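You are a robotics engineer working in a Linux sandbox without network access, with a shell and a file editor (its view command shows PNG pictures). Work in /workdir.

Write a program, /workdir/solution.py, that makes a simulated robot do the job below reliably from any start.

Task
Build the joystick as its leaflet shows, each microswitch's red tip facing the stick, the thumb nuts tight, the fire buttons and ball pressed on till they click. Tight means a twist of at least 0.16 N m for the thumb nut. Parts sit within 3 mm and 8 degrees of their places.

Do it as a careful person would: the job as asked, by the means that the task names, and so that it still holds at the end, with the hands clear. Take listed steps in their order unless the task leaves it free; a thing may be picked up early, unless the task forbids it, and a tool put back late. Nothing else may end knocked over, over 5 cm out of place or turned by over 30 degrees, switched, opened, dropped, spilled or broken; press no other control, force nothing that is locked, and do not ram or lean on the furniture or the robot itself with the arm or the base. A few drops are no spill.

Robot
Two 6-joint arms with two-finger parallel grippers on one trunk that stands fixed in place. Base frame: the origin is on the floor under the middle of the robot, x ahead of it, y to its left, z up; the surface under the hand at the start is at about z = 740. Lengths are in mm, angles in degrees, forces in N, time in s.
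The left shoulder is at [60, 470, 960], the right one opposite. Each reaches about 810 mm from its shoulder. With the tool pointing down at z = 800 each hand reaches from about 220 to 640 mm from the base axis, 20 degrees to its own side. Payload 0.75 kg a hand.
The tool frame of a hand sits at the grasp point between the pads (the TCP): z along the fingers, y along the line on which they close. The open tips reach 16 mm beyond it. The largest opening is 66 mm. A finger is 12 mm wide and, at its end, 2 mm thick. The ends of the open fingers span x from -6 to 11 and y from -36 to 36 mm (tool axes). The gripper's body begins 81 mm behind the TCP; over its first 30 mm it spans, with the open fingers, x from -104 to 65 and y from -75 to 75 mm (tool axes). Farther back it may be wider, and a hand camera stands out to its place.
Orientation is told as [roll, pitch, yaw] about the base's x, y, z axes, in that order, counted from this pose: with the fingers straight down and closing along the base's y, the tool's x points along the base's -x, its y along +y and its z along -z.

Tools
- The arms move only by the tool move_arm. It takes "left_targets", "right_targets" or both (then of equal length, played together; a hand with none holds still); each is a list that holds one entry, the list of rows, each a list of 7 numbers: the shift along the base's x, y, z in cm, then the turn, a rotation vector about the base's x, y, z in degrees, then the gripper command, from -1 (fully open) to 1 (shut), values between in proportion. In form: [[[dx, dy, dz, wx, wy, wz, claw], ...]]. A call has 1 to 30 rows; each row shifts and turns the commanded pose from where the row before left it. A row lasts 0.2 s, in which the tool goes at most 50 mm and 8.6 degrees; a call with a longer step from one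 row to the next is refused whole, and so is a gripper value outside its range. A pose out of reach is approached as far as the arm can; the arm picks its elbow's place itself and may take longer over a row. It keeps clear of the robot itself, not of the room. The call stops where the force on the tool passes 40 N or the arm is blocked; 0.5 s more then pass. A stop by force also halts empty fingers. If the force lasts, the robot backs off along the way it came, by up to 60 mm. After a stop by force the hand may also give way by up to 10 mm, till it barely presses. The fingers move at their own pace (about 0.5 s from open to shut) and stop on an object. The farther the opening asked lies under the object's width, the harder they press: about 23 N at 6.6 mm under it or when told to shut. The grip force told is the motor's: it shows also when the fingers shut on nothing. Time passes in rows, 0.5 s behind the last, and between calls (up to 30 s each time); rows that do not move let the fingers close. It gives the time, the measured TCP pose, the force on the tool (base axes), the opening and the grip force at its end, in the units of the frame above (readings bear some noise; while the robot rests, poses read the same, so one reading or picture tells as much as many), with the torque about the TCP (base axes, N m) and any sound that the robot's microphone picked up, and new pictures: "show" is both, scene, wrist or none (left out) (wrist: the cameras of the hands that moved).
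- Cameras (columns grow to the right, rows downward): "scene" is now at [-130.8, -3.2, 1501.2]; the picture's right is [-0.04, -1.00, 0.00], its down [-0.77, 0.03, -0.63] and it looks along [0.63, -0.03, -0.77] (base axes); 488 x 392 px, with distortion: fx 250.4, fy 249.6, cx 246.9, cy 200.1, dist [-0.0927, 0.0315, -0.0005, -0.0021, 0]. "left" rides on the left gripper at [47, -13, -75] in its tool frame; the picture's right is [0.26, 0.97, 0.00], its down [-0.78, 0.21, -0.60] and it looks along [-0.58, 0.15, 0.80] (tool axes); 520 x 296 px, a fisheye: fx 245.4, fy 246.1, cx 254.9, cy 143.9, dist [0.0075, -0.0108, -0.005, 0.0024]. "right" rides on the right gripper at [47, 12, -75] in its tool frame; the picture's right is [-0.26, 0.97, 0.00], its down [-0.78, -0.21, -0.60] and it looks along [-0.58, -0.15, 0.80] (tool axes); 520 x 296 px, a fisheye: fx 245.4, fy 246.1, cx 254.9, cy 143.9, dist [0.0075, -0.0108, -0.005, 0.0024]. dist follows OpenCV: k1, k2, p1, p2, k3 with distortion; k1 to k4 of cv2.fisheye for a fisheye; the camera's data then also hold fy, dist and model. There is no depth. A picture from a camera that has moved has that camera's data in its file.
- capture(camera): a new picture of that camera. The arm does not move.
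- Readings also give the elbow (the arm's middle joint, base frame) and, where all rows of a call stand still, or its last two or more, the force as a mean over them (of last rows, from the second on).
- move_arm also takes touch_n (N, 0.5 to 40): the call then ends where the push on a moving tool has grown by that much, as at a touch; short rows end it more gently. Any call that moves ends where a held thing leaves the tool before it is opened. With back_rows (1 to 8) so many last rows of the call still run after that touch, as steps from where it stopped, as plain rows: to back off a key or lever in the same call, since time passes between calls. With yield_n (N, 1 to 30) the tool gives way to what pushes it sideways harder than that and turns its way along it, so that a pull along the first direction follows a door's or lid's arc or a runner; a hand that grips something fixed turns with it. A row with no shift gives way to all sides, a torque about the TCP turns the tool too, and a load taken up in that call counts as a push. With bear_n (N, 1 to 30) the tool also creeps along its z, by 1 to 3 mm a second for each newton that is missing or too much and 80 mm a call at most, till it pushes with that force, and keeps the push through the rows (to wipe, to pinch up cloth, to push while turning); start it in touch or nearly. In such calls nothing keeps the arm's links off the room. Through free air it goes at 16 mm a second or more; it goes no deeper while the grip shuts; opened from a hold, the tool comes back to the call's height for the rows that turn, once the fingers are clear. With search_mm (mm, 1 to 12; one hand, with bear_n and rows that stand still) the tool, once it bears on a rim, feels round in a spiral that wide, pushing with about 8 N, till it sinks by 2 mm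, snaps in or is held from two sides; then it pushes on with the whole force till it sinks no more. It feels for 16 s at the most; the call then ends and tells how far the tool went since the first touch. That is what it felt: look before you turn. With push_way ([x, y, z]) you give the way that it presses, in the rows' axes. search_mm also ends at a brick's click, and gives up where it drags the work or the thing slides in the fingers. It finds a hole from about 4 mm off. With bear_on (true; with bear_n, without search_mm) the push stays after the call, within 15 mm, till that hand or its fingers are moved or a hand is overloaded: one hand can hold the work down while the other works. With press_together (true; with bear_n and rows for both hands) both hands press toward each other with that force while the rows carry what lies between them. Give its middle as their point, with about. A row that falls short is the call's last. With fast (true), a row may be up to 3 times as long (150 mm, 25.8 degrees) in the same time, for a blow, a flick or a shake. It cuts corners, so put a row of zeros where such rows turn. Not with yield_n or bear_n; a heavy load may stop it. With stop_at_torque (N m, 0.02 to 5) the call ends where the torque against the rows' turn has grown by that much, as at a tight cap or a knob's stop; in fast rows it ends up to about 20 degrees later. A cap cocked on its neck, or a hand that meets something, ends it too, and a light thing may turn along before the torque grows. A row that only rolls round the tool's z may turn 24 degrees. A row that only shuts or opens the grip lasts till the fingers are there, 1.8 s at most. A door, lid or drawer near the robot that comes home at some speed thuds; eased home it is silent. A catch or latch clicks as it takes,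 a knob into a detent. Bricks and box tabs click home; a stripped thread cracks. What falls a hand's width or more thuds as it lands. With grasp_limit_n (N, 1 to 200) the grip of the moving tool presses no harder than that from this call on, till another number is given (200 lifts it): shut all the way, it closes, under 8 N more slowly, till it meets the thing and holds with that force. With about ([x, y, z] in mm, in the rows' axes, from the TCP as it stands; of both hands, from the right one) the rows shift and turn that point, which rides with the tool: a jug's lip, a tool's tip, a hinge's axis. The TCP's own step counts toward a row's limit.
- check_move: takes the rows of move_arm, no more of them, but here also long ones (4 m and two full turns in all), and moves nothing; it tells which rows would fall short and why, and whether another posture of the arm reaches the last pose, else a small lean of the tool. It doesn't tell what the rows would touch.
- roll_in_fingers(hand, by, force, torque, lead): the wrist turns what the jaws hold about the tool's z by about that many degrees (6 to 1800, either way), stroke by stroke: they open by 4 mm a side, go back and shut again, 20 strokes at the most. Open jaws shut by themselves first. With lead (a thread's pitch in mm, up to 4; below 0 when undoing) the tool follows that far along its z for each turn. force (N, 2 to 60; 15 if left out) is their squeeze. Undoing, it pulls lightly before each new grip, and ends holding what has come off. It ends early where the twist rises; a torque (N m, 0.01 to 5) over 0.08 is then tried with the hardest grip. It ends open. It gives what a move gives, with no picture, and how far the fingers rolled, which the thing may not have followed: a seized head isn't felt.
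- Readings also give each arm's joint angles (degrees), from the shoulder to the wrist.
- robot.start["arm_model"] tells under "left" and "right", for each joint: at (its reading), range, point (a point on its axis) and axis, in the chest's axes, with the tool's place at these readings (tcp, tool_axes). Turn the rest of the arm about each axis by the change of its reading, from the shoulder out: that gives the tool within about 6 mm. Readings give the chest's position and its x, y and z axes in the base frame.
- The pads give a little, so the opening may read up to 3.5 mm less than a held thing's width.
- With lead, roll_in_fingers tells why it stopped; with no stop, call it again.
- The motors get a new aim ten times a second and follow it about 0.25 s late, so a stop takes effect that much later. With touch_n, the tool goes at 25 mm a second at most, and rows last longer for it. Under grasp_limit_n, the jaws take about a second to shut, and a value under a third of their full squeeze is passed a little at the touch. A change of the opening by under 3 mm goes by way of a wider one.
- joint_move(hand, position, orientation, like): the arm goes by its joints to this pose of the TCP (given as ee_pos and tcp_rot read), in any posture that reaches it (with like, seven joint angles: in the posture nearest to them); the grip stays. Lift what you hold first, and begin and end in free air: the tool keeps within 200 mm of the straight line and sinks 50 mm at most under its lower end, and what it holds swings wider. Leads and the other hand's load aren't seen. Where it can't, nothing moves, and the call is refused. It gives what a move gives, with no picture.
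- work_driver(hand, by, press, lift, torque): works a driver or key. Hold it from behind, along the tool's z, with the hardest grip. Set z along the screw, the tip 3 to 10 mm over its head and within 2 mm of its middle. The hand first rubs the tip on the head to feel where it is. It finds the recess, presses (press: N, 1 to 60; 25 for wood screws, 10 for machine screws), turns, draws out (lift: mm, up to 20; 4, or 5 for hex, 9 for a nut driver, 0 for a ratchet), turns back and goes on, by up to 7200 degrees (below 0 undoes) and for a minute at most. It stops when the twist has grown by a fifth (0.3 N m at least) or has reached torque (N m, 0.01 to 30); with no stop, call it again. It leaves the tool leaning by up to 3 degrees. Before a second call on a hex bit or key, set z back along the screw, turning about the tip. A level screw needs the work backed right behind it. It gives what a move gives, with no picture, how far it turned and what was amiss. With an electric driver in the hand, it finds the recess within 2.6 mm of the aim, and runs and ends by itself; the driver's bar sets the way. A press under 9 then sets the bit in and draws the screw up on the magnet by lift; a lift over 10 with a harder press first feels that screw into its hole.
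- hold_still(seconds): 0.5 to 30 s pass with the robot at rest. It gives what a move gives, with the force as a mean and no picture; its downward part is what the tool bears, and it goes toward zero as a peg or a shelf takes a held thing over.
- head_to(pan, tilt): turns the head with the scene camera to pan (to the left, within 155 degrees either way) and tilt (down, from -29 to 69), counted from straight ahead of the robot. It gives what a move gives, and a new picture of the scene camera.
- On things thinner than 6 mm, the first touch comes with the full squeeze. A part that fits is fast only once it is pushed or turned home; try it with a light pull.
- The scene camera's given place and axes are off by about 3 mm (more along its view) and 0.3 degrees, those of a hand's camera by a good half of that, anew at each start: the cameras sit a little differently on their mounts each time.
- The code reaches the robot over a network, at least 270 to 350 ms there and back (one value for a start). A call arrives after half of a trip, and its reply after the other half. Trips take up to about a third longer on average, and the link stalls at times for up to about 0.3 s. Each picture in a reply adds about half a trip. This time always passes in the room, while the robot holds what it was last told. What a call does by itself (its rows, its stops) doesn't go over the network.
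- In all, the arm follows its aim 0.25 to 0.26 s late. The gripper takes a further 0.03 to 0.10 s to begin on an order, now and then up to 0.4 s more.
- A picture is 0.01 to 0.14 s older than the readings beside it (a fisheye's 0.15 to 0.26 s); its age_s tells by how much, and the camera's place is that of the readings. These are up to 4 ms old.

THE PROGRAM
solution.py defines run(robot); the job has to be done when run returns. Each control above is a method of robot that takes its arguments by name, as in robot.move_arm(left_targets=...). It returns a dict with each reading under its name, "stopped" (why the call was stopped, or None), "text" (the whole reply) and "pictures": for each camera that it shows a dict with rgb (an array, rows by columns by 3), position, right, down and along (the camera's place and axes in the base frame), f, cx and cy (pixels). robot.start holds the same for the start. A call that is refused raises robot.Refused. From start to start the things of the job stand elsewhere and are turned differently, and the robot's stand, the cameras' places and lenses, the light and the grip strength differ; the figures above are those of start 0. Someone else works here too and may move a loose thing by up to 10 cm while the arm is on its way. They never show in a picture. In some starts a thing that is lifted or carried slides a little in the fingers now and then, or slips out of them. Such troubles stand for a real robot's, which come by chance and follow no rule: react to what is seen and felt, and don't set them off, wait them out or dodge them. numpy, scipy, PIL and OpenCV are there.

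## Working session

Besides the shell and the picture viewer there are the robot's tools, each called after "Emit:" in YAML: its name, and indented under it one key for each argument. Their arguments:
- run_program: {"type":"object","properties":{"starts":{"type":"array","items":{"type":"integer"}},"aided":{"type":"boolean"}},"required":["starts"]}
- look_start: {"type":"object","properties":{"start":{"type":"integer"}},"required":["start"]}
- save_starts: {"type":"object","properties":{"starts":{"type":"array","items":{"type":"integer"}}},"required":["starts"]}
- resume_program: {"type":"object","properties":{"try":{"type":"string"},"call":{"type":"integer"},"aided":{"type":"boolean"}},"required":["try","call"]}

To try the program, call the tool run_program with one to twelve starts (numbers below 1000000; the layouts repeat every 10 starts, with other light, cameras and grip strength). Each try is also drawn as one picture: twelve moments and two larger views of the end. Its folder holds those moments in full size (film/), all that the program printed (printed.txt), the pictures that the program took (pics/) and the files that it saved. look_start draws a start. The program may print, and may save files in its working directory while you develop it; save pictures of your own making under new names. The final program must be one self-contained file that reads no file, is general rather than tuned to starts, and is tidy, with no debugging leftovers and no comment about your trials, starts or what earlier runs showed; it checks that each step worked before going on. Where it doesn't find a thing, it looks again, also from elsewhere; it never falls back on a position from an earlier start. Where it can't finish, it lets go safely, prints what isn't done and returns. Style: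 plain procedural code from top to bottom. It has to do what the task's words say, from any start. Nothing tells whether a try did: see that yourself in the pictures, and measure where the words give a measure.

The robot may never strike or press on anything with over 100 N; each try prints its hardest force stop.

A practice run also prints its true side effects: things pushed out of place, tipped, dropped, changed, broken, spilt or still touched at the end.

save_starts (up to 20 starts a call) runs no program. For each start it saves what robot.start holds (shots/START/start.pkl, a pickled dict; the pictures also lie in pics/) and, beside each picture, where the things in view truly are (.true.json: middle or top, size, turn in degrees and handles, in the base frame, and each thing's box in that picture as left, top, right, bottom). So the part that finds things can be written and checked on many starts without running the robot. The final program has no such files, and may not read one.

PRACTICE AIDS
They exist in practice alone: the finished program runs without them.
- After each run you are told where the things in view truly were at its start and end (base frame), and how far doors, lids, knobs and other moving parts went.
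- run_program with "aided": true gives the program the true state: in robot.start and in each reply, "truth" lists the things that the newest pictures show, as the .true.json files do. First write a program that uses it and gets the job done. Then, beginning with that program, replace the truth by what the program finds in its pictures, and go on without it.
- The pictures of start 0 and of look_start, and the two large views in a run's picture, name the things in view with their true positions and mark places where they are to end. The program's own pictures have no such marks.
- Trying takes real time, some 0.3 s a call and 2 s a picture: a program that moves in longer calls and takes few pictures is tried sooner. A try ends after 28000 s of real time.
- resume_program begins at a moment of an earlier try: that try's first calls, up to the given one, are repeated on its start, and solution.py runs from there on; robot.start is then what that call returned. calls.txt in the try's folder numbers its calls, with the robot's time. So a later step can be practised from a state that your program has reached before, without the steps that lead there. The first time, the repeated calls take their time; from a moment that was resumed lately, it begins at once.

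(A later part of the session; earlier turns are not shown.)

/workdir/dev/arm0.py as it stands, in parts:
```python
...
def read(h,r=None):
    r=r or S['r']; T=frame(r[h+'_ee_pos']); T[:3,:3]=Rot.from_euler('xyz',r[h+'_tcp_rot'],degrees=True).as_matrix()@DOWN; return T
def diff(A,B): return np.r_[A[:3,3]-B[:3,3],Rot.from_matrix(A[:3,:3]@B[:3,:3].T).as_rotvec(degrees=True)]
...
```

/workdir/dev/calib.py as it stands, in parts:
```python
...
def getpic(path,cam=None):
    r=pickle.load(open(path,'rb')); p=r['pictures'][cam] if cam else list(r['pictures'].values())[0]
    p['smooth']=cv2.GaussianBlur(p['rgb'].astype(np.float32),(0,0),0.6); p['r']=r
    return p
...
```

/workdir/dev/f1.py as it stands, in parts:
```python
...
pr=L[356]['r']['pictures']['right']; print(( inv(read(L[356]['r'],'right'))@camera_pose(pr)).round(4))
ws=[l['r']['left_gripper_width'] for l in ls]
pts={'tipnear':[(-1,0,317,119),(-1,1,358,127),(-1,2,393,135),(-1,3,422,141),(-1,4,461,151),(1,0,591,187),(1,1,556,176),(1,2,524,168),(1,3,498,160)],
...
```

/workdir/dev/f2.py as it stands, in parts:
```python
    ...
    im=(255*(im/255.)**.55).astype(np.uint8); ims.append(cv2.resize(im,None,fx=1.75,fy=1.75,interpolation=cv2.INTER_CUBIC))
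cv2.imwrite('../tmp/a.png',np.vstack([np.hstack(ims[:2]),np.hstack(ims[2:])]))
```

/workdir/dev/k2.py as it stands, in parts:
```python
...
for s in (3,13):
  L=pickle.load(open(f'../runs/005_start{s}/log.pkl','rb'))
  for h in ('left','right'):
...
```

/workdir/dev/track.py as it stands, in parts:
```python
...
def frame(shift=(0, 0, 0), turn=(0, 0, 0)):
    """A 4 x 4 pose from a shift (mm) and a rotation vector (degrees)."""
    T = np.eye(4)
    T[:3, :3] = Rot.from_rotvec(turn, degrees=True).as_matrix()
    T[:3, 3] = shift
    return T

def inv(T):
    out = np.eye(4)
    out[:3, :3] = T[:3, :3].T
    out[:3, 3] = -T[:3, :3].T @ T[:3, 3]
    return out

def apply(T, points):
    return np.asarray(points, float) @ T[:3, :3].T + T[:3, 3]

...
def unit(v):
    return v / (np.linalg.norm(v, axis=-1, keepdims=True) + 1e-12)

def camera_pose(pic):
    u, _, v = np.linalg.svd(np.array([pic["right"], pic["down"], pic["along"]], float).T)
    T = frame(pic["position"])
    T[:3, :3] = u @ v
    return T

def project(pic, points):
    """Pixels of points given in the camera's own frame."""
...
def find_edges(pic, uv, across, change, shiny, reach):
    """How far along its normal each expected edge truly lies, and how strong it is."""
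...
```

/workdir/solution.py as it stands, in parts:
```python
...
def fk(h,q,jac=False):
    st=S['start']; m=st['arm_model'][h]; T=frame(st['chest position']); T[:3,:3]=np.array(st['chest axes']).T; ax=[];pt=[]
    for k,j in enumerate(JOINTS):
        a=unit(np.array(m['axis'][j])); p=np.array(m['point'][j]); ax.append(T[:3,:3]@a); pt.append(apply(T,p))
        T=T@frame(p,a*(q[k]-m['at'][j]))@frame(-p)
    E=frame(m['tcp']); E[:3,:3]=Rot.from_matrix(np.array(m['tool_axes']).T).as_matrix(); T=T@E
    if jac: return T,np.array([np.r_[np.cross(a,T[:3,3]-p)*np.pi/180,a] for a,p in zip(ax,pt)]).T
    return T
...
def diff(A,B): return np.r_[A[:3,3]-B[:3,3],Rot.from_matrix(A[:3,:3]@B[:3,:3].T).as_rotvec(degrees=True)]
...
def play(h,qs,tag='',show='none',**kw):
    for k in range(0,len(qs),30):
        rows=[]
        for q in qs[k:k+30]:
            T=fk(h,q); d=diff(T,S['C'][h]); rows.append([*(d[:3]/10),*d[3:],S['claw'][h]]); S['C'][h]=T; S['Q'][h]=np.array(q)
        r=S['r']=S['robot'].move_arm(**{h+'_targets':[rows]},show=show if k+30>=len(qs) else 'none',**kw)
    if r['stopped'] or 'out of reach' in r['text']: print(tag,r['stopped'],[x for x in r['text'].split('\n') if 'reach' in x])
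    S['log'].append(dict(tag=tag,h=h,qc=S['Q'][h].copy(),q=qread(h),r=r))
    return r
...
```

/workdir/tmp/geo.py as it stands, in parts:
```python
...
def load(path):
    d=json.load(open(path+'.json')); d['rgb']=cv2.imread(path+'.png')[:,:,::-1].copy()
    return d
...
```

View /workdir/tmp/a.png

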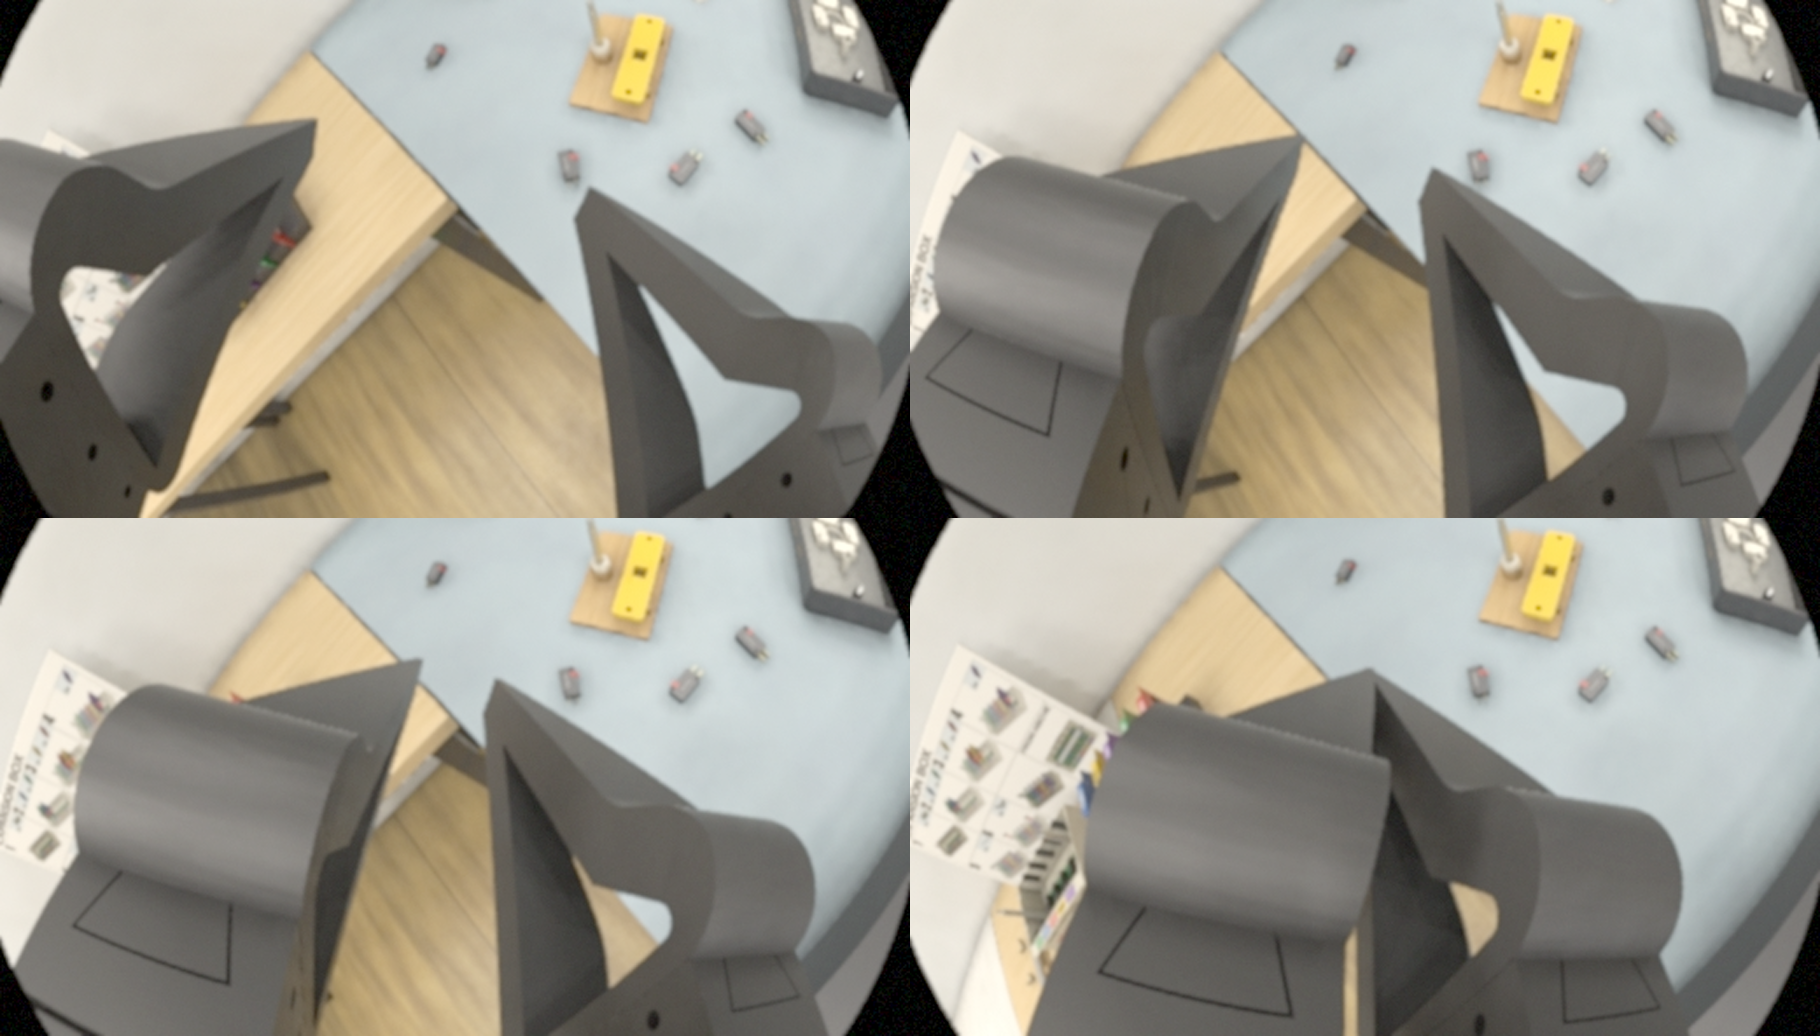

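```bash
cd /workdir/dev; cat > f3.py <<'E'
from calib import *
np.set_printoptions(suppress=True,linewidth=200,precision=2)
DOWN=np.diag([-1.,1,-1])
def read(r,h):
    T=frame(r[h+'_ee_pos']); T[:3,:3]=Rot.from_euler('xyz',r[h+'_tcp_rot'],degrees=True).as_matrix()@DOWN; return T
obs=[]
def add(r,h,key):
    p=r['pictures'][h]; p['smooth']=cv2.GaussianBlur(p['rgb'].astype(np.float32),(0,0),0.6)
    obs.append((p,r[h+'_gripper_width'],inv(read(r,h))@camera_pose(p),key))
for s in range(10):
    st=pickle.load(open(f'../shots/{s}/start.pkl','rb'))
    for h in ('left','right'): add(st,h,(s,h))
for s in (3,13):
    L=pickle.load(open(f'../runs/005_start{s}/log.pkl','rb'))
    for l in L:
        if l['tag']=='fing' and l['r'][l['h']+'_gripper_width']>10: add(l['r'],l['h'],(s,l['h']))
keys=sorted(set(o[3] for o in obs)); print(len(obs),len(keys))
for o in obs[:20]: print(o[3],o[1],o[2][:3,3],end='; ')
# lines: back edge, tip edge, far inner edge
V0=np.array([[9.5,2,16.6],[17,13,-16.],[9.5,0,16.6],[-1.2,0,18.8],[-1.5,0,17],[-11,0,-35]])
def pts(V,s,w):
    out=[];D=[];ins=[]
    for k,(n,a,b) in enumerate(((14,.08,1),(6,.2,.8),(14,.06,1))):
        t=np.linspace(a,b,n)[:,None]; out.append(V[2*k]+t*(V[2*k+1]-V[2*k])); D.append(np.tile(unit(V[2*k+1]-V[2*k]),(n,1)))
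    P=np.vstack(out); D=np.vstack(D); P[:,1]=s*(P[:,1]+w/2); D[:,1]*=s
    return P,D*np.r_[[-1]*14,[1]*20][:,None]*s
x=np.zeros(18+6*len(keys))
def camT(o,x): i=keys.index(o[3]); e=x[18+6*i:24+6*i]; return inv(frame(e[:3])@o[2]@frame((0,0,0),e[3:]))
for reach in (10,8,5,3,2,2):
    meas=[]
    for o in obs:
        p=o[0];T=camT(o,x)
        for s in (-1,1):
            P,D=pts(V0+x[:18].reshape(6,3),s,o[1]); uv=project(p,apply(T,P)); ac=unit(project(p,apply(T,P+.1*D))-uv)[:,::-1]*(1,-1)
            sh,st=find_edges(p,uv,ac,np.ones((len(P),3))/3**.5,np.zeros(len(P),bool),reach)
            ok=(st>25)&(uv[:,1]<290)
            if (s==-1)==(o[3][1]=='left') and o[1]<45: ok[14:]=False
            meas.append((o,s,uv+ac*sh[:,None],ac,ok))
    def res(x):
        V=V0+x[:18].reshape(6,3)
        r=[(((project(o[0],apply(camT(o,x),pts(V,s,o[1])[0]))-m)*ac).sum(1)*ok)/.4 for o,s,m,ac,ok in meas]
        return np.r_[np.concatenate(r),x[:18]/2,(x[18:].reshape(-1,6)/[1,1,1,.1,.1,.1]).ravel()]
    r=least_squares(res,x,loss='soft_l1',f_scale=2,max_nfev=6); x=r.x
    n=len(meas)*34; rr=r.fun[:n]; print(reach,np.median(np.abs(rr[rr!=0]))*.4,(rr!=0).mean())
print(V0+x[:18].reshape(6,3)); C=np.linalg.inv(r.jac.T@r.jac); sd=np.sqrt(np.diag(C))
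for i,k in enumerate(keys): print(k,x[18+6*i:24+6*i],sd[18+6*i:21+6*i])
ims=[]
for o in (obs[0],obs[1],obs[22],obs[27]):
    p=o[0]; im=cv2.resize((255*(p['rgb'][:,:,::-1]/255.)**.6).astype(np.uint8),None,fx=1.75,fy=1.75,interpolation=cv2.INTER_CUBIC)
    for s in (-1,1):
        for u in project(p,apply(camT(o,x),pts(V0+x[:18].reshape(6,3),s,o[1])[0])): cv2.circle(im,tuple(((u+.5)*1.75-.5).round().astype(int)),1,(0,255,0),-1)
    ims.append(im)
cv2.imwrite('../tmp/a.png',np.vstack([np.hstack(ims[:2]),np.hstack(ims[2:])]))
E
time python3 f3.py
```

```text
36 22
(0, 'left') 66.3 [ 46.9  -13.25 -75.47]; (0, 'right') 66.2 [ 46.43  11.85 -75.25]; (1, 'left') 66.0 [ 46.76 -12.94 -75.61]; (1, 'right') 66.1 [ 46.78  12.04 -75.16]; (2, 'left') 66.0 [ 47.86 -12.97 -75.85]; (2, 'right') 66.2 [ 47.89  11.71 -75.18]; (3, 'left') 66.1 [ 46.53 -11.61 -75.7 ]; (3, 'right') 66.1 [ 46.76  13.21 -75.34]; (4, 'left') 66.2 [ 46.24 -12.52 -75.77]; (4, 'right') 65.9 [ 46.27  12.89 -75.1 ]; (5, 'left') 66.3 [ 47.43 -13.27 -75.77]; (5, 'right') 66.0 [ 47.27  11.59 -75.38]; (6, 'left') 66.0 [ 46.51 -12.75 -75.94]; (6, 'right') 65.8 [ 46.41  11.89 -75.34]; (7, 'left') 66.1 [ 47.73 -12.37 -75.56]; (7, 'right') 66.1 [ 47.93  12.75 -75.35]; (8, 'left') 65.8 [ 46.16 -12.37 -75.59]; (8, 'right') 66.3 [ 46.7   12.8  -74.91]; (9, 'left') 65.8 [ 47.1  -11.54 -75.76]; (9, 'right') 66.2 [ 47.33  13.34 -75.19]; 10 2.3728522158817067 0.0886437908496732
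8 2.06424510324979 0.09803921568627451
5 1.1501161211333024 0.08415032679738563
3 0.759760788239896 0.0690359477124183
2 0.4103841641613126 0.0625
2 0.3659662351026521 0.061274509803921566
[[ 13.55   4.39  17.88]
 [ 16.6   12.85 -16.16]
 [  9.73  -1.44  17.09]
 [ -1.09  -3.09  18.21]
 [ -2.73  -2.88  17.22]
 [-14.84  -0.26 -34.39]]
(0, 'left') [-2.95 -0.88 -0.8  -0.12  0.01 -0.04] [0.36 0.25 0.75]
(0, 'right') [ 0.27  0.03  0.11 -0.04  0.02  0.01] [0.41 0.22 0.97]
(1, 'left') [0.62 0.14 0.13 0.02 0.01 0.  ] [0.44 0.45 0.95]
(1, 'right') [ 0.59  3.03 -0.02 -0.01  0.01 -0.03] [1.06 0.36 1.  ]
(2, 'left') [-0.02  0.03  0.   -0.02  0.02  0.03] [0.37 0.2  0.99]
(2, 'right') [ 2.88  1.03 -0.15  0.02  0.01 -0.  ] [0.42 0.21 1.  ]
(3, 'left') [-2.07  0.14 -0.93  0.03  0.01 -0.03] [0.34 0.2  0.66]
(3, 'right') [ 0.39 -0.82  0.27  0.01 -0.05  0.4 ] [0.33 0.19 0.66]
(4, 'left') [ 2.1   0.53  0.32  0.03  0.02 -0.01] [0.55 1.03 1.01]
(4, 'right') [-1.48 -0.65  0.16 -0.02  0.    0.  ] [0.4  0.21 0.73]
(5, 'left') [-1.62 -1.63 -0.94 -0.   -0.02 -0.02] [0.49 0.28 1.06]
(5, 'right') [ 0.52 -0.95  0.1   0.01 -0.01  0.  ] [0.35 0.31 0.98]
(6, 'left') [-0.44  1.44  0.69  0.01  0.02  0.01] [0.32 0.21 0.74]
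(6, 'right') [ 0.1  -0.58  0.06 -0.01 -0.02 -0.02] [0.44 0.21 0.99]
(7, 'left') [ 0.5   2.48  0.39  0.03  0.01 -0.01] [0.36 0.19 0.69]
(7, 'right') [-2.42 -1.03  0.19 -0.02 -0.01  0.  ] [0.42 0.21 1.  ]
(8, 'left') [-0.1  -0.77  1.01 -0.02  0.03 -0.06] [0.33 0.23 0.82]
(8, 'right') [ 1.88  0.71  0.66  0.04 -0.    0.  ] [0.49 0.49 1.03]
(9, 'left') [ 2.01 -1.2  -0.18  0.02 -0.03 -0.02] [0.41 0.21 1.  ]
(9, 'right') [2.04 0.62 0.63 0.05 0.03 0.01] [0.33 0.2  0.75]
(13, 'left') [-0.64  0.15 -2.05 -0.04  0.03  0.03] [0.43 0.22 1.49]
(13, 'right') [-1.62 -0.36 -0.82  0.03  0.03  0.02] [0.41 0.21 0.96]
real	0m43.663s
user	0m46.278s
sys	0m0.292s
```

View /workdir/tmp/a.png

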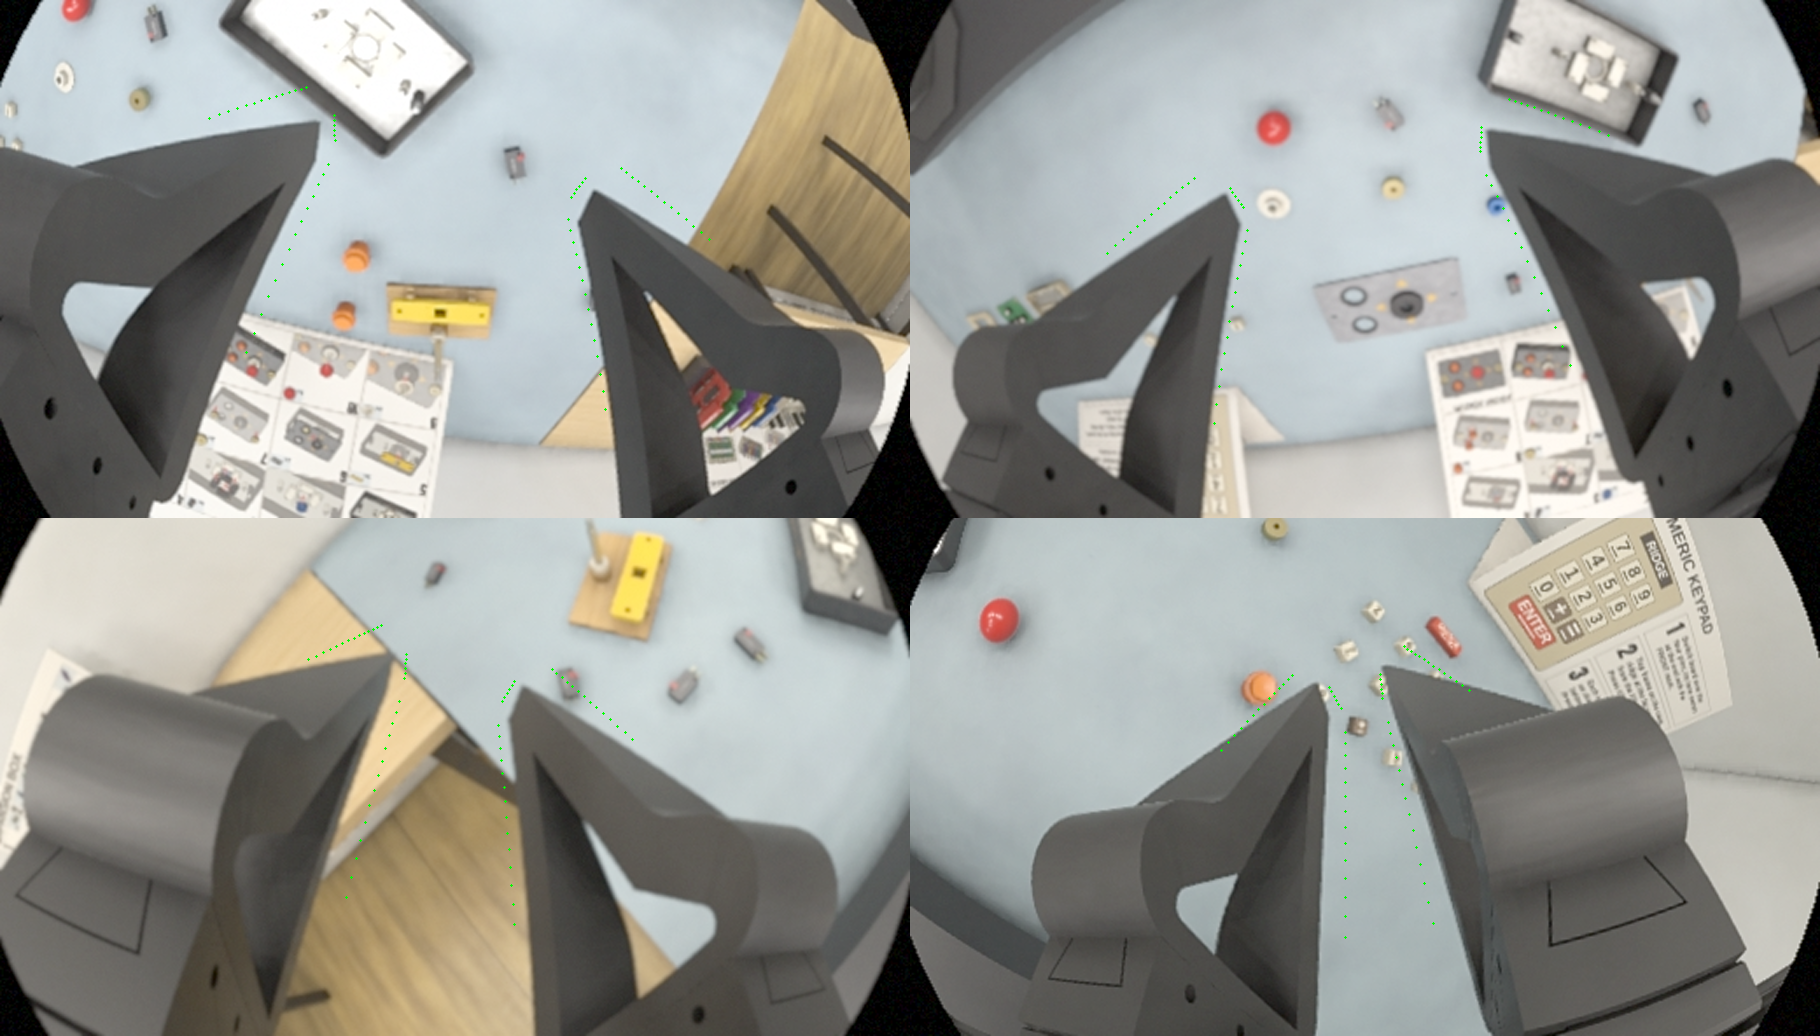

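```bash
cd /workdir/dev; sed -i 's/\[:,None\]\*s$/[:,None]*-s/' f3.py; sed -i 's/^for o in obs\[:20\].*$//' f3.py; sed -i 's/^for i,k in enumerate(keys): print.*$/for i,k in enumerate(keys): o=[o for o in obs if o[3]==k][0]; print(k,o[2][:3,3],x[18+6*i:21+6*i],inv(camT(o,x))[:3,3],sd[18+6*i:21+6*i],Rot.from_matrix(inv(camT(o,x))[:3,:3]).as_euler("ZYX",degrees=True))/' f3.py; time python3 f3.py
```

```text
36 22
10 0.5384100057003494 0.8786764705882353
8 0.18249666682426827 0.8884803921568627
5 0.1610445480563595 0.8794934640522876
3 0.14181229690385128 0.8549836601307189
2 0.13435716229469216 0.8439542483660131
2 0.1346417855730227 0.8398692810457516
[[  8.07   2.04  16.42]
 [ 14.54  15.53 -15.45]
 [  9.48   0.07  15.89]
 [ -1.08  -0.13  15.57]
 [ -1.08  -0.15  16.49]
 [-19.35   4.86 -34.37]]
(0, 'left') [ 46.9  -13.25 -75.47] [-1.51 -0.62  1.37] [ 45.39 -13.88 -74.1 ] [0.29 0.15 0.29] [ 75.18   0.06 -36.74]
(0, 'right') [ 46.43  11.85 -75.25] [ 2.75  0.7  -3.08] [ 49.17  12.55 -78.33] [0.29 0.15 0.3 ] [104.85  -0.08 -36.62]
(1, 'left') [ 46.76 -12.94 -75.61] [1.32 1.   0.86] [ 48.08 -11.94 -74.75] [0.29 0.16 0.29] [ 75.33   0.18 -36.61]
(1, 'right') [ 46.78  12.04 -75.16] [ 1.57  0.63 -1.54] [ 48.35  12.66 -76.7 ] [0.29 0.15 0.3 ] [104.74  -0.09 -36.61]
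(2, 'left') [ 47.86 -12.97 -75.85] [-3.13  1.44  3.02] [ 44.73 -11.53 -72.82] [0.29 0.14 0.29] [ 75.08   0.05 -36.75]
(2, 'right') [ 47.89  11.71 -75.18] [ 1.39  0.54 -1.31] [ 49.28  12.25 -76.48] [0.29 0.16 0.3 ] [104.82   0.1  -36.64]
(3, 'left') [ 46.53 -11.61 -75.7 ] [-2.07  0.36  0.98] [ 44.46 -11.25 -74.72] [0.28 0.12 0.28] [ 75.08   0.2  -36.59]
(3, 'right') [ 46.76  13.21 -75.34] [ 0.8   0.62 -4.77] [ 47.56  13.83 -80.11] [0.28 0.13 0.28] [104.82  -0.1  -36.69]
(4, 'left') [ 46.24 -12.52 -75.77] [1.7  1.32 0.03] [ 47.94 -11.2  -75.75] [0.3  0.19 0.3 ] [ 75.3    0.14 -36.6 ]
(4, 'right') [ 46.27  12.89 -75.1 ] [ 0.23 -0.26  0.02] [ 46.5   12.64 -75.08] [0.29 0.15 0.29] [104.97   0.06 -36.57]
(5, 'left') [ 47.43 -13.27 -75.77] [ 1.2  -0.64 -0.01] [ 48.63 -13.91 -75.78] [0.29 0.16 0.29] [ 75.15   0.03 -36.61]
(5, 'right') [ 47.27  11.59 -75.38] [ 1.05  4.14 -1.13] [ 48.32  15.74 -76.51] [0.29 0.15 0.3 ] [104.84  -0.11 -36.6 ]
(6, 'left') [ 46.51 -12.75 -75.94] [-0.81  1.63 -0.25] [ 45.7  -11.12 -76.19] [0.29 0.16 0.29] [ 75.16   0.02 -36.74]
(6, 'right') [ 46.41  11.89 -75.34] [ 1.54 -0.33  0.73] [ 47.95  11.56 -74.61] [0.29 0.16 0.3 ] [105.01   0.15 -36.62]
(7, 'left') [ 47.73 -12.37 -75.56] [-1.36  0.61  1.66] [ 46.37 -11.76 -73.9 ] [0.29 0.18 0.3 ] [ 75.09   0.14 -36.78]
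(7, 'right') [ 47.93  12.75 -75.35] [-3.07 -0.38 -0.53] [ 44.85  12.37 -75.89] [0.29 0.15 0.29] [104.71  -0.09 -36.73]
(8, 'left') [ 46.16 -12.37 -75.59] [ 0.48 -2.7   0.68] [ 46.64 -15.08 -74.91] [0.29 0.15 0.29] [ 75.09  -0.07 -36.72]
(8, 'right') [ 46.7   12.8  -74.91] [-0.95 -0.31 -2.67] [ 45.75  12.48 -77.59] [0.29 0.15 0.29] [104.89  -0.02 -36.66]
(9, 'left') [ 47.1  -11.54 -75.76] [0.96 0.79 0.9 ] [ 48.06 -10.75 -74.86] [0.29 0.15 0.29] [ 75.16   0.1  -36.57]
(9, 'right') [ 47.33  13.34 -75.19] [0.24 0.39 0.29] [ 47.56  13.73 -74.9 ] [0.29 0.15 0.29] [104.79   0.12 -36.63]
(13, 'left') [ 48.05 -12.15 -75.52] [-1.86  1.77  0.13] [ 46.19 -10.37 -75.39] [0.28 0.11 0.28] [ 75.04  -0.01 -36.58]
(13, 'right') [ 46.23  13.14 -75.02] [-0.39 -0.43  2.34] [ 45.85  12.7  -72.68] [0.28 0.1  0.28] [104.98   0.03 -36.6 ]
real	1m10.339s
user	1m14.057s
sys	0m0.240s
```

```bash
cd /workdir
mkdir -p src; cat > src/a_pose.py <<'E'
"""Builds the joystick of the leaflet. Lengths are in mm, angles in degrees, poses 4 x 4 in the base frame."""
import cv2
import numpy as np
from scipy.optimize import least_squares
from scipy.spatial.transform import Rotation

TABLE = 740.0
HANDS = ("left", "right")
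UP = np.array([0.0, 0.0, 1.0])


class Trouble(Exception):
    """A step did not work."""


# ------------------------------------------------------------------------------------------ poses

def frame(shift=(0, 0, 0), turn=(0, 0, 0)):
    """The pose of a shift and a rotation vector."""
    T = np.eye(4)
    T[:3, :3] = cv2.Rodrigues(np.radians(np.array(turn, float)))[0]
    T[:3, 3] = shift
    return T


def flat(x, y, z=0.0, yaw=0.0):
    return frame((x, y, z), (0, 0, yaw))


def inv(T):
    out = np.eye(4)
    out[:3, :3] = T[:3, :3].T
    out[:3, 3] = -T[:3, :3].T @ T[:3, 3]
    return out


def apply(T, points):
    return np.asarray(points, float) @ T[:3, :3].T + T[:3, 3]


def turn_of(T):
    return Rotation.from_matrix(T[:3, :3]).as_rotvec(degrees=True)


def six(T):
    return np.r_[T[:3, 3], turn_of(T)]


def yaw_of(T):
    return np.degrees(np.arctan2(T[1, 0], T[0, 0]))


def tilt_of(T):
    return np.degrees(np.arccos(np.clip(T[2, 2], -1, 1)))


def raised(T, height):
    return flat(0, 0, height) @ T


def wrap(angle):
    return (angle + 180) % 360 - 180


def norm(v):
    return float(np.linalg.norm(v))


def unit(v):
    return v / (np.linalg.norm(v, axis=-1, keepdims=True) + 1e-12)


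E
cat > src/b_arm.py <<'E'
# ------------------------------------------------------------------------------------------- arms
# An arm's six angles: heading, pitch of the upper arm, elbow bend, forearm roll, wrist bend, tool roll.

FRICTION = np.array([0.14, 1.15, 0.4, 0.13, 0.22, 0.18])   # how far a joint trails its command
SOFTNESS = np.array([0.7, 0.7, 0.7, 5.0, 5.0, 5.0])        # how far it gives way, degrees per N m
FINGERS_DOWN = np.diag([-1.0, 1.0, -1.0])
arms = {}
now = {}


def spin(axis, angle):
    """Rotation matrices about one of the axes, for an array of angles."""
    c, s = np.cos(np.radians(angle)), np.sin(np.radians(angle))
    i, j = (axis + 1) % 3, (axis + 2) % 3
    R = np.zeros(np.shape(angle) + (3, 3))
    R[..., axis, axis], R[..., i, i], R[..., j, j], R[..., i, j], R[..., j, i] = 1, c, c, -s, s
    return R


def links(hand, q):
    """Elbow, wrist and tool pose at joint angles q (one set or many)."""
    arm, q = arms[hand], np.asarray(q, float)
    upper = spin(2, q[..., 0]) @ spin(1, q[..., 1])
    fore = upper @ spin(1, q[..., 2])
    R = fore @ spin(0, q[..., 3]) @ spin(1, q[..., 4]) @ spin(0, q[..., 5]) @ spin(1, 90.0)
    elbow = arm["shoulder"] + arm["lengths"][0] * upper[..., 0]
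    wrist = elbow + arm["lengths"][1] * fore[..., 0]
    T = np.zeros(q.shape[:-1] + (4, 4))
    T[..., :3, :3], T[..., :3, 3], T[..., 3, 3] = R, wrist + arm["lengths"][2] * R[..., 2], 1
    return elbow, wrist, T


def forward(hand, q):
    return links(hand, q)[2]


def solve(hand, T):
    """Joint angles for tool poses; the elbow's bend is negative where the arm is too short."""
    a, b, c = arms[hand]["lengths"]
    v = T[..., :3, 3] - c * T[..., :3, 2] - arms[hand]["shoulder"]
    span = np.linalg.norm(v, axis=-1)
    bend = np.arccos(np.clip((span**2 - a * a - b * b) / (2 * a * b), -1, 1))
    heading = np.degrees(np.arctan2(v[..., 1], v[..., 0]))
    pitch = np.degrees(-np.arcsin(v[..., 2] / span) - np.arctan2(b * np.sin(bend), a + b * np.cos(bend)))
    bend = np.degrees(bend)
    M = np.swapaxes(spin(2, heading) @ spin(1, pitch + bend), -1, -2) @ T[..., :3, :3] @ spin(1, -90.0)
    wrist = np.degrees([np.arctan2(M[..., 1, 0], -M[..., 2, 0]), np.arccos(np.clip(M[..., 0, 0], -1, 1)),
                        np.arctan2(M[..., 0, 1], M[..., 0, 2])])
    return np.stack([heading, pitch, bend - np.maximum(span - a - b, 0), *wrist], -1)


def jacobian(hand, q, point=(0, 0, 0)):
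    """Shift of a point that rides with the tool, and turn of the tool, per degree of each joint."""
    T = forward(hand, q + np.vstack([np.zeros(6), 0.01 * np.eye(6)]))
    return np.array([np.r_[apply(M, point) - apply(T[0], point), turn_of(M @ inv(T[0]))] for M in T[1:]]).T / 0.01


def read_pose(hand):
    T = frame(now["reply"][hand + "_ee_pos"])
    T[:3, :3] = Rotation.from_euler("xyz", now["reply"][hand + "_tcp_rot"], degrees=True).as_matrix() @ FINGERS_DOWN
    return T


def read_joints(hand):
    return solve(hand, read_pose(hand))


def joints(hand):
    """The true joint angles: the motors' readings plus their calibrated offsets."""
    return read_joints(hand) + arms[hand]["offset"]


def tool(hand):
    return forward(hand, joints(hand))


def opening(hand):
    return now["reply"][hand + "_gripper_width"]


def set_up_arm(hand):
    start = now["robot"].start
    model = start["arm_model"][hand]
    point = np.array(model["point"] + [model["tcp"]])[[1, 3, 5, 7]]
    arms[hand] = arm = dict(shoulder=point[0] + np.round(start["chest position"], -1), side=np.sign(point[0, 1]),
                            lengths=np.linalg.norm(np.diff(point, axis=0), axis=1), offset=np.zeros(6), claw=-1.0, held=None)
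    arm["command"] = read_joints(hand)
    limits = np.delete(np.array(model["range"]), 2, 0)
    zero = (arm["command"] - np.delete(model["at"], 2)) * [0, 1, 1, 0, 1, 0]
    arm["low"], arm["high"] = limits[:, 0] + zero, limits[:, 1] + zero
    arm["low"][2], arm["low"][4] = 12, 8


def slack(hand, q):
    """How many degrees true joint angles keep from the nearest limit."""
    arm = arms[hand]
    reading = q - arm["offset"]
    return np.minimum(reading - arm["low"], arm["high"] - reading).min(-1)


def call(name, **arguments):
    now["reply"] = getattr(now["robot"], name)(**arguments)
    return now["reply"]


def drive(hand, commands, pressing=False, pace=1.0, show="none", **options):
    """Play commanded joint angles, in rows short enough for the arm. Tells whether they all ran."""
    arm = arms[hand]
    rows, last = [], arm["command"]
    for q in np.clip(commands, arm["low"] - 3, arm["high"] - 0.2):
        for count in range(1, 400):
            T = forward(hand, np.linspace(last, q, count + 1))
            shift = np.diff(T[:, :3, 3], axis=0)
            turn = Rotation.from_matrix(T[1:, :3, :3] @ np.swapaxes(T[:-1, :3, :3], 1, 2)).as_rotvec(degrees=True)
            if np.linalg.norm(shift, axis=1).max() < 40 * pace and np.linalg.norm(turn, axis=1).max() < 8.4:
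                break
        rows += np.c_[shift / 10, turn, np.full(count, arm["claw"])].tolist()
        last = q
    for first in range(0, len(rows), 30):
        reply = call("move_arm", **{hand + "_targets": [rows[first:first + 30]]},
                     show=show if first + 30 >= len(rows) else "none", **options)
        if reply["stopped"] or "out of reach" in reply["text"]:
            arm["command"] = read_joints(hand)
            return False
    reading = read_joints(hand)
    arm["command"] = last if pressing else reading + np.clip(last - reading, -0.6 * FRICTION, 0.6 * FRICTION)
    return True


def step_to(hand, path, **options):
    """Go through true joint angles: each joint is led by its friction, which is taken off again at the end."""
    arm = arms[hand]
    path = np.vstack([read_joints(hand), np.atleast_2d(path) - arm["offset"]])
    lead, commands = np.zeros(6), []
    for before, q in zip(path, path[1:]):
        lead = np.where(np.abs(q - before) > 0.02, np.sign(q - before) * FRICTION, lead)
        commands.append(q + lead)
    return drive(hand, commands + [commands[-1], path[-1]], **options)


def settle(hand, goal, within=0.5, point=(0, 0, 0), tries=5):
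    """Bring a point that rides with the tool to its place in the goal pose; the wrist makes the small amends."""
    for _ in range(tries):
        q = joints(hand)
        T = forward(hand, q)
        error = np.r_[apply(goal, point) - apply(T, point), turn_of(goal @ inv(T))]
        if norm(error[:2]) < within and abs(error[2]) < 0.5 + within and norm(error[3:]) < 0.6 + within:
            return True
        wanted = solve(hand, goal) - q
        free = np.abs(wanted) > [0.3, 0, 0.4, 0, 0, 0]
        free[1] = free[2] or abs(error[2]) > 0.5
        weight = np.array([1, 1, 1, 0.2, 0.2, 1])
        change = np.zeros(6)
        change[free] = np.linalg.lstsq(jacobian(hand, q, point)[:, free] * weight[:, None], error * weight, rcond=None)[0]
        step_to(hand, q + (wanted if np.abs(wanted).max() > 2 else change))
    return False


E
cat > dev/t1.py <<'E'
import pickle
def run(robot):
    now.update(robot=robot,reply=robot.start); log=[]
    for h in HANDS: set_up_arm(h); print(arms[h]['lengths'],arms[h]['low'].round(1),arms[h]['high'].round(1))
    old=drive
    def drive2(hand,commands,**k):
        c0=arms[hand]['command'].copy(); q0=read_joints(hand); ok=old(hand,commands,**k)
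        log.append(dict(tag=now.get('tag'),h=hand,c0=c0,q0=q0,cs=np.array(commands),q=read_joints(hand),r={k:v for k,v in now['reply'].items() if k not in('pictures','truth')})); return ok
    globals()['drive']=drive2
    def down(x,y,z,yaw): T=flat(x,y,z,yaw); T[:3,:3]=T[:3,:3]@FINGERS_DOWN; return T
    rng=np.random.default_rng(0)
    for h,o,s in (('left','right',1),('right','left',-1)):
        now['tag']='go'
        step_to(o,solve(o,down(250,-s*560,950,0)))
        step_to(h,solve(h,down(290,0,950,-s*60)))
        for k in range(25):
            G=down(290+rng.normal()*1.5,rng.normal()*1.5,860-k*1.5,-s*60+rng.normal()); n=len(log); now['tag']='fine'
            ok=settle(h,G,.3,(4,0,16),tries=7); print(len(log)-n,end=' ' if ok else '! ')
        print()
        now['tag']='go'; arms[h]['claw']=1
        P=(270,s*60)
        step_to(h,solve(h,down(*P,860,-s*60))); settle(h,down(*P,775,-s*60))
        q=joints(h); J=jacobian(h,q,(4,0,16)); 
        for z in range(770,735,-5): now['tag']='down'; step_to(h,solve(h,down(*P,z,-s*60)),pressing=True)
        q=read_joints(h); J=jacobian(h,q,(4,0,16)); tau=J[:3].T@[0,0,-1]*180/np.pi/1000; print(tau)
        for F in (0,5,10,15,20,25,15,5):
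            now['tag']='press'; drive2(h,[q+SOFTNESS*tau*F]*3,pressing=True); r=now['reply']; print(F,r[h+'_contact_force'],r[h+'_wrist_torque'],r[h+'_ee_pos'],(read_joints(h)-q).round(2))
        for j in (0,3,4,5):
            for a in (1.5,-1.5):
                now['tag']='side'; drive2(h,[q+SOFTNESS*tau*15+np.eye(6)[j]*a*(1 if j==0 else 2)]*3,pressing=True); r=now['reply']
                t=J.T@np.r_[np.array(r[h+'_contact_force'])*180/np.pi/1000,r[h+'_wrist_torque']]; print(j,a,t.round(2),(arms[h]['command']-read_joints(h)).round(2))
        now['tag']='go'; step_to(h,solve(h,down(*P,900,-s*60)))
    pickle.dump(log,open('log.pkl','wb'))
E
cat src/a_pose.py src/b_arm.py dev/t1.py > solution.py
```

```text
(no output)
```

Emit:
run_program:
  starts: [1]
  aided: true

```text
start 1: the program ran to its end; ended at 583 s after 390 calls; force stops 18, the hardest at 54 N; side effects: none; picture: runs/008_start1/film.png
truly, at the start (base frame, mm): joystick case middle [567.0, -64.0, 765.0], turned -91.0 degrees; centring bush middle [639.0, 96.0, 746.0], turned 145.0 degrees; microswitch middle [463.0, 126.0, 745.0], turned 128.0 degrees; microswitch middle [377.0, 292.0, 745.0], turned 54.0 degrees; microswitch middle [593.0, 326.0, 745.0], turned -151.0 degrees; microswitch middle [492.0, 202.0, 745.0], turned -105.0 degrees; stick shaft middle [683.0, 220.0, 788.0], turned -91.0 degrees; gate plate middle [643.0, 221.0, 761.0], turned -91.0 degrees; joystick cover middle [627.0, -324.0, 747.0], turned 83.0 degrees; dust washer middle [378.0, -208.0, 745.0], turned -57.0 degrees; thumb nut middle [444.0, -160.0, 747.0], turned 15.0 degrees; fire button middle [389.0, 77.0, 754.0], turned 179.0 degrees; thumb nut middle [461.0, -252.0, 747.0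], turned -122.0 degrees; fire button middle [461.0, -44.0, 754.0], turned 121.0 degrees; ball top middle [298.0, -218.0, 756.0], turned 115.0 degrees; parts rest middle [661.0, 220.0, 749.0], turned -91.0 degrees
truly, at the end (base frame, mm): joystick case middle [567.0, -64.0, 765.0], turned -91.0 degrees; centring bush middle [639.0, 96.0, 746.0], turned 145.0 degrees; microswitch middle [463.0, 126.0, 745.0], turned 128.0 degrees; microswitch middle [377.0, 292.0, 745.0], turned 54.0 degrees; microswitch middle [593.0, 326.0, 745.0], turned -151.0 degrees; microswitch middle [492.0, 202.0, 745.0], turned -105.0 degrees; stick shaft middle [683.0, 220.0, 788.0], turned -91.0 degrees; gate plate middle [643.0, 221.0, 761.0], turned -91.0 degrees; joystick cover middle [627.0, -324.0, 747.0], turned 83.0 degrees; dust washer middle [378.0, -208.0, 745.0], turned -57.0 degrees; thumb nut middle [444.0, -160.0, 747.0], turned 15.0 degrees; fire button middle [389.0, 77.0, 754.0], turned 179.0 degrees; thumb nut middle [461.0, -252.0, 747.0], turned -122.0 degrees; fire button middle [461.0, -44.0, 754.0], turned 121.0 degrees; ball top middle [298.0, -218.0, 756.0], turned 115.0 degrees
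 -1.42 -0.07]
20 [-2.1, 2.8, 1.5] [-0.32, -0.12, 0.02] [271.8, 60.3, 758.3] [ 0.07 -0.45  0.9   0.18 -1.15  0.05]
25 [-2.4, 4.4, 1.8] [-0.28, -0.22, -0.08] [271.6, 60.5, 758.1] [-0.15 -0.45  0.96  0.85 -1.18 -0.14]
15 [6.0, -8.9, 37.8] [0.53, -0.04, -0.26] [271.9, 60.8, 758.1] [-0.02 -0.47  1.01  0.59 -1.21 -0.12]
5 [-4.2, 6.9, 12.7] [-0.2, -0.28, -0.16] [271.6, 60.3, 758.4] [ 0.06 -0.23  0.43  0.15 -0.39  0.06]
0 1.5 [-0.54  0.65  2.1  -0.18  1.   -0.  ] [0. 0. 0. 0. 0. 0.]
0 -1.5 [ 0.01 -0.18  1.1   0.06  0.64  0.03] [0. 0. 0. 0. 0. 0.]
3 1.5 [-0.16  0.2   1.96  0.04  1.1   0.07] [0. 0. 0. 0. 0. 0.]
3 -1.5 [-0.1   1.16  2.05 -0.05  0.78 -0.  ] [0. 0. 0. 0. 0. 0.]
4 1.5 [ -0.34 -16.75 -14.49   0.31  -4.85   0.22] [-0.01  5.08  1.76 -0.63  2.65  0.41]
4 -1.5 [-0.37  0.78  2.11 -0.    0.99  0.07] [0. 0. 0. 0. 0. 0.]
5 1.5 [ 0.07 -0.01  1.44 -0.01  0.81 -0.02] [0. 0. 0. 0. 0. 0.]
5 -1.5 [-0.17 -0.22  1.53 -0.09  0.96 -0.01] [0. 0. 0. 0. 0. 0.]
7! 7! 7! 7! 7! 7! 1 7! 7! 5 7! 7! 7! 6 7! 7! 7! 7! 7! 7! 3 7! 7! 7! 7! 
[ 0.00000000e+00  4.58920684e-01  2.22476560e-01 -7.26184571e-05
 -1.75770003e-03 -3.65553108e-09]
0 [-1.6, -1.9, -2.4] [0.3, -0.08, -0.02] [272.4, -59.3, 755.2] [ 0.02 -0.09  0.11 -0.27 -0.01 -0.  ]
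5 [-0.8, 0.9, 5.1] [0.37, -0.19, 0.0] [272.3, -59.7, 755.0] [-0.08 -0.22  0.43 -0.01 -0.41 -0.37]
10 [7.0, 16.3, 19.5] [-0.17, 0.2, -0.02] [272.1, -59.7, 754.9] [-0.09 -0.37  0.77  0.11 -0.9  -0.47]
15 [12.1, 24.1, 27.5] [-0.14, 0.19, -0.11] [271.9, -59.8, 754.8] [-0.07 -0.53  1.12  0.1  -1.4  -0.44]
20 [-2.0, -2.4, -0.3] [0.28, -0.07, -0.04] [269.8, -58.7, 755.4] [ 0.18 -0.65  1.22  0.22 -1.48 -0.37]
25 [-1.7, -0.8, 0.6] [0.21, -0.13, 0.03] [270.2, -59.2, 755.1] [ 0.11 -0.6   1.2   0.23 -1.4  -0.35]
15 [-0.9, 0.7, 30.7] [0.56, -0.16, -0.1] [270.0, -59.0, 754.7] [ 0.1  -0.49  1.07  0.37 -1.29 -0.46]
5 [-1.8, -0.2, 11.0] [0.24, -0.07, 0.03] [270.4, -59.0, 754.9] [ 0.09 -0.25  0.51  0.26 -0.47 -0.29]
0 1.5 [ 0.05  0.3   1.07 -0.08  0.46 -0.05] [0. 0. 0. 0. 0. 0.]
0 -1.5 [  3.74 -18.21 -12.63   1.32  -2.48  -0.04] [-1.23  5.09  1.66 -1.35  0.52  0.58]
3 1.5 [ 0.    0.26  1.03 -0.06  0.47 -0.02] [0. 0. 0. 0. 0. 0.]
3 -1.5 [ 0.    1.12  1.36 -0.13  0.37 -0.08] [0. 0. 0. 0. 0. 0.]
4 1.5 [  0.4  -16.05 -14.07   0.27  -4.79   0.04] [-0.17  5.03  1.79 -0.2   2.2   0.26]
4 -1.5 [-0.18 -0.58  0.19 -0.    0.15  0.07] [0. 0. 0. 0. 0. 0.]
5 1.5 [ 0.02 -0.32  0.49 -0.03  0.27 -0.01] [0. 0. 0. 0. 0. 0.]
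5 -1.5 [-0.42 -0.24  0.76 -0.06  0.43  0.05] [0. 0. 0. 0. 0. 0.]
```

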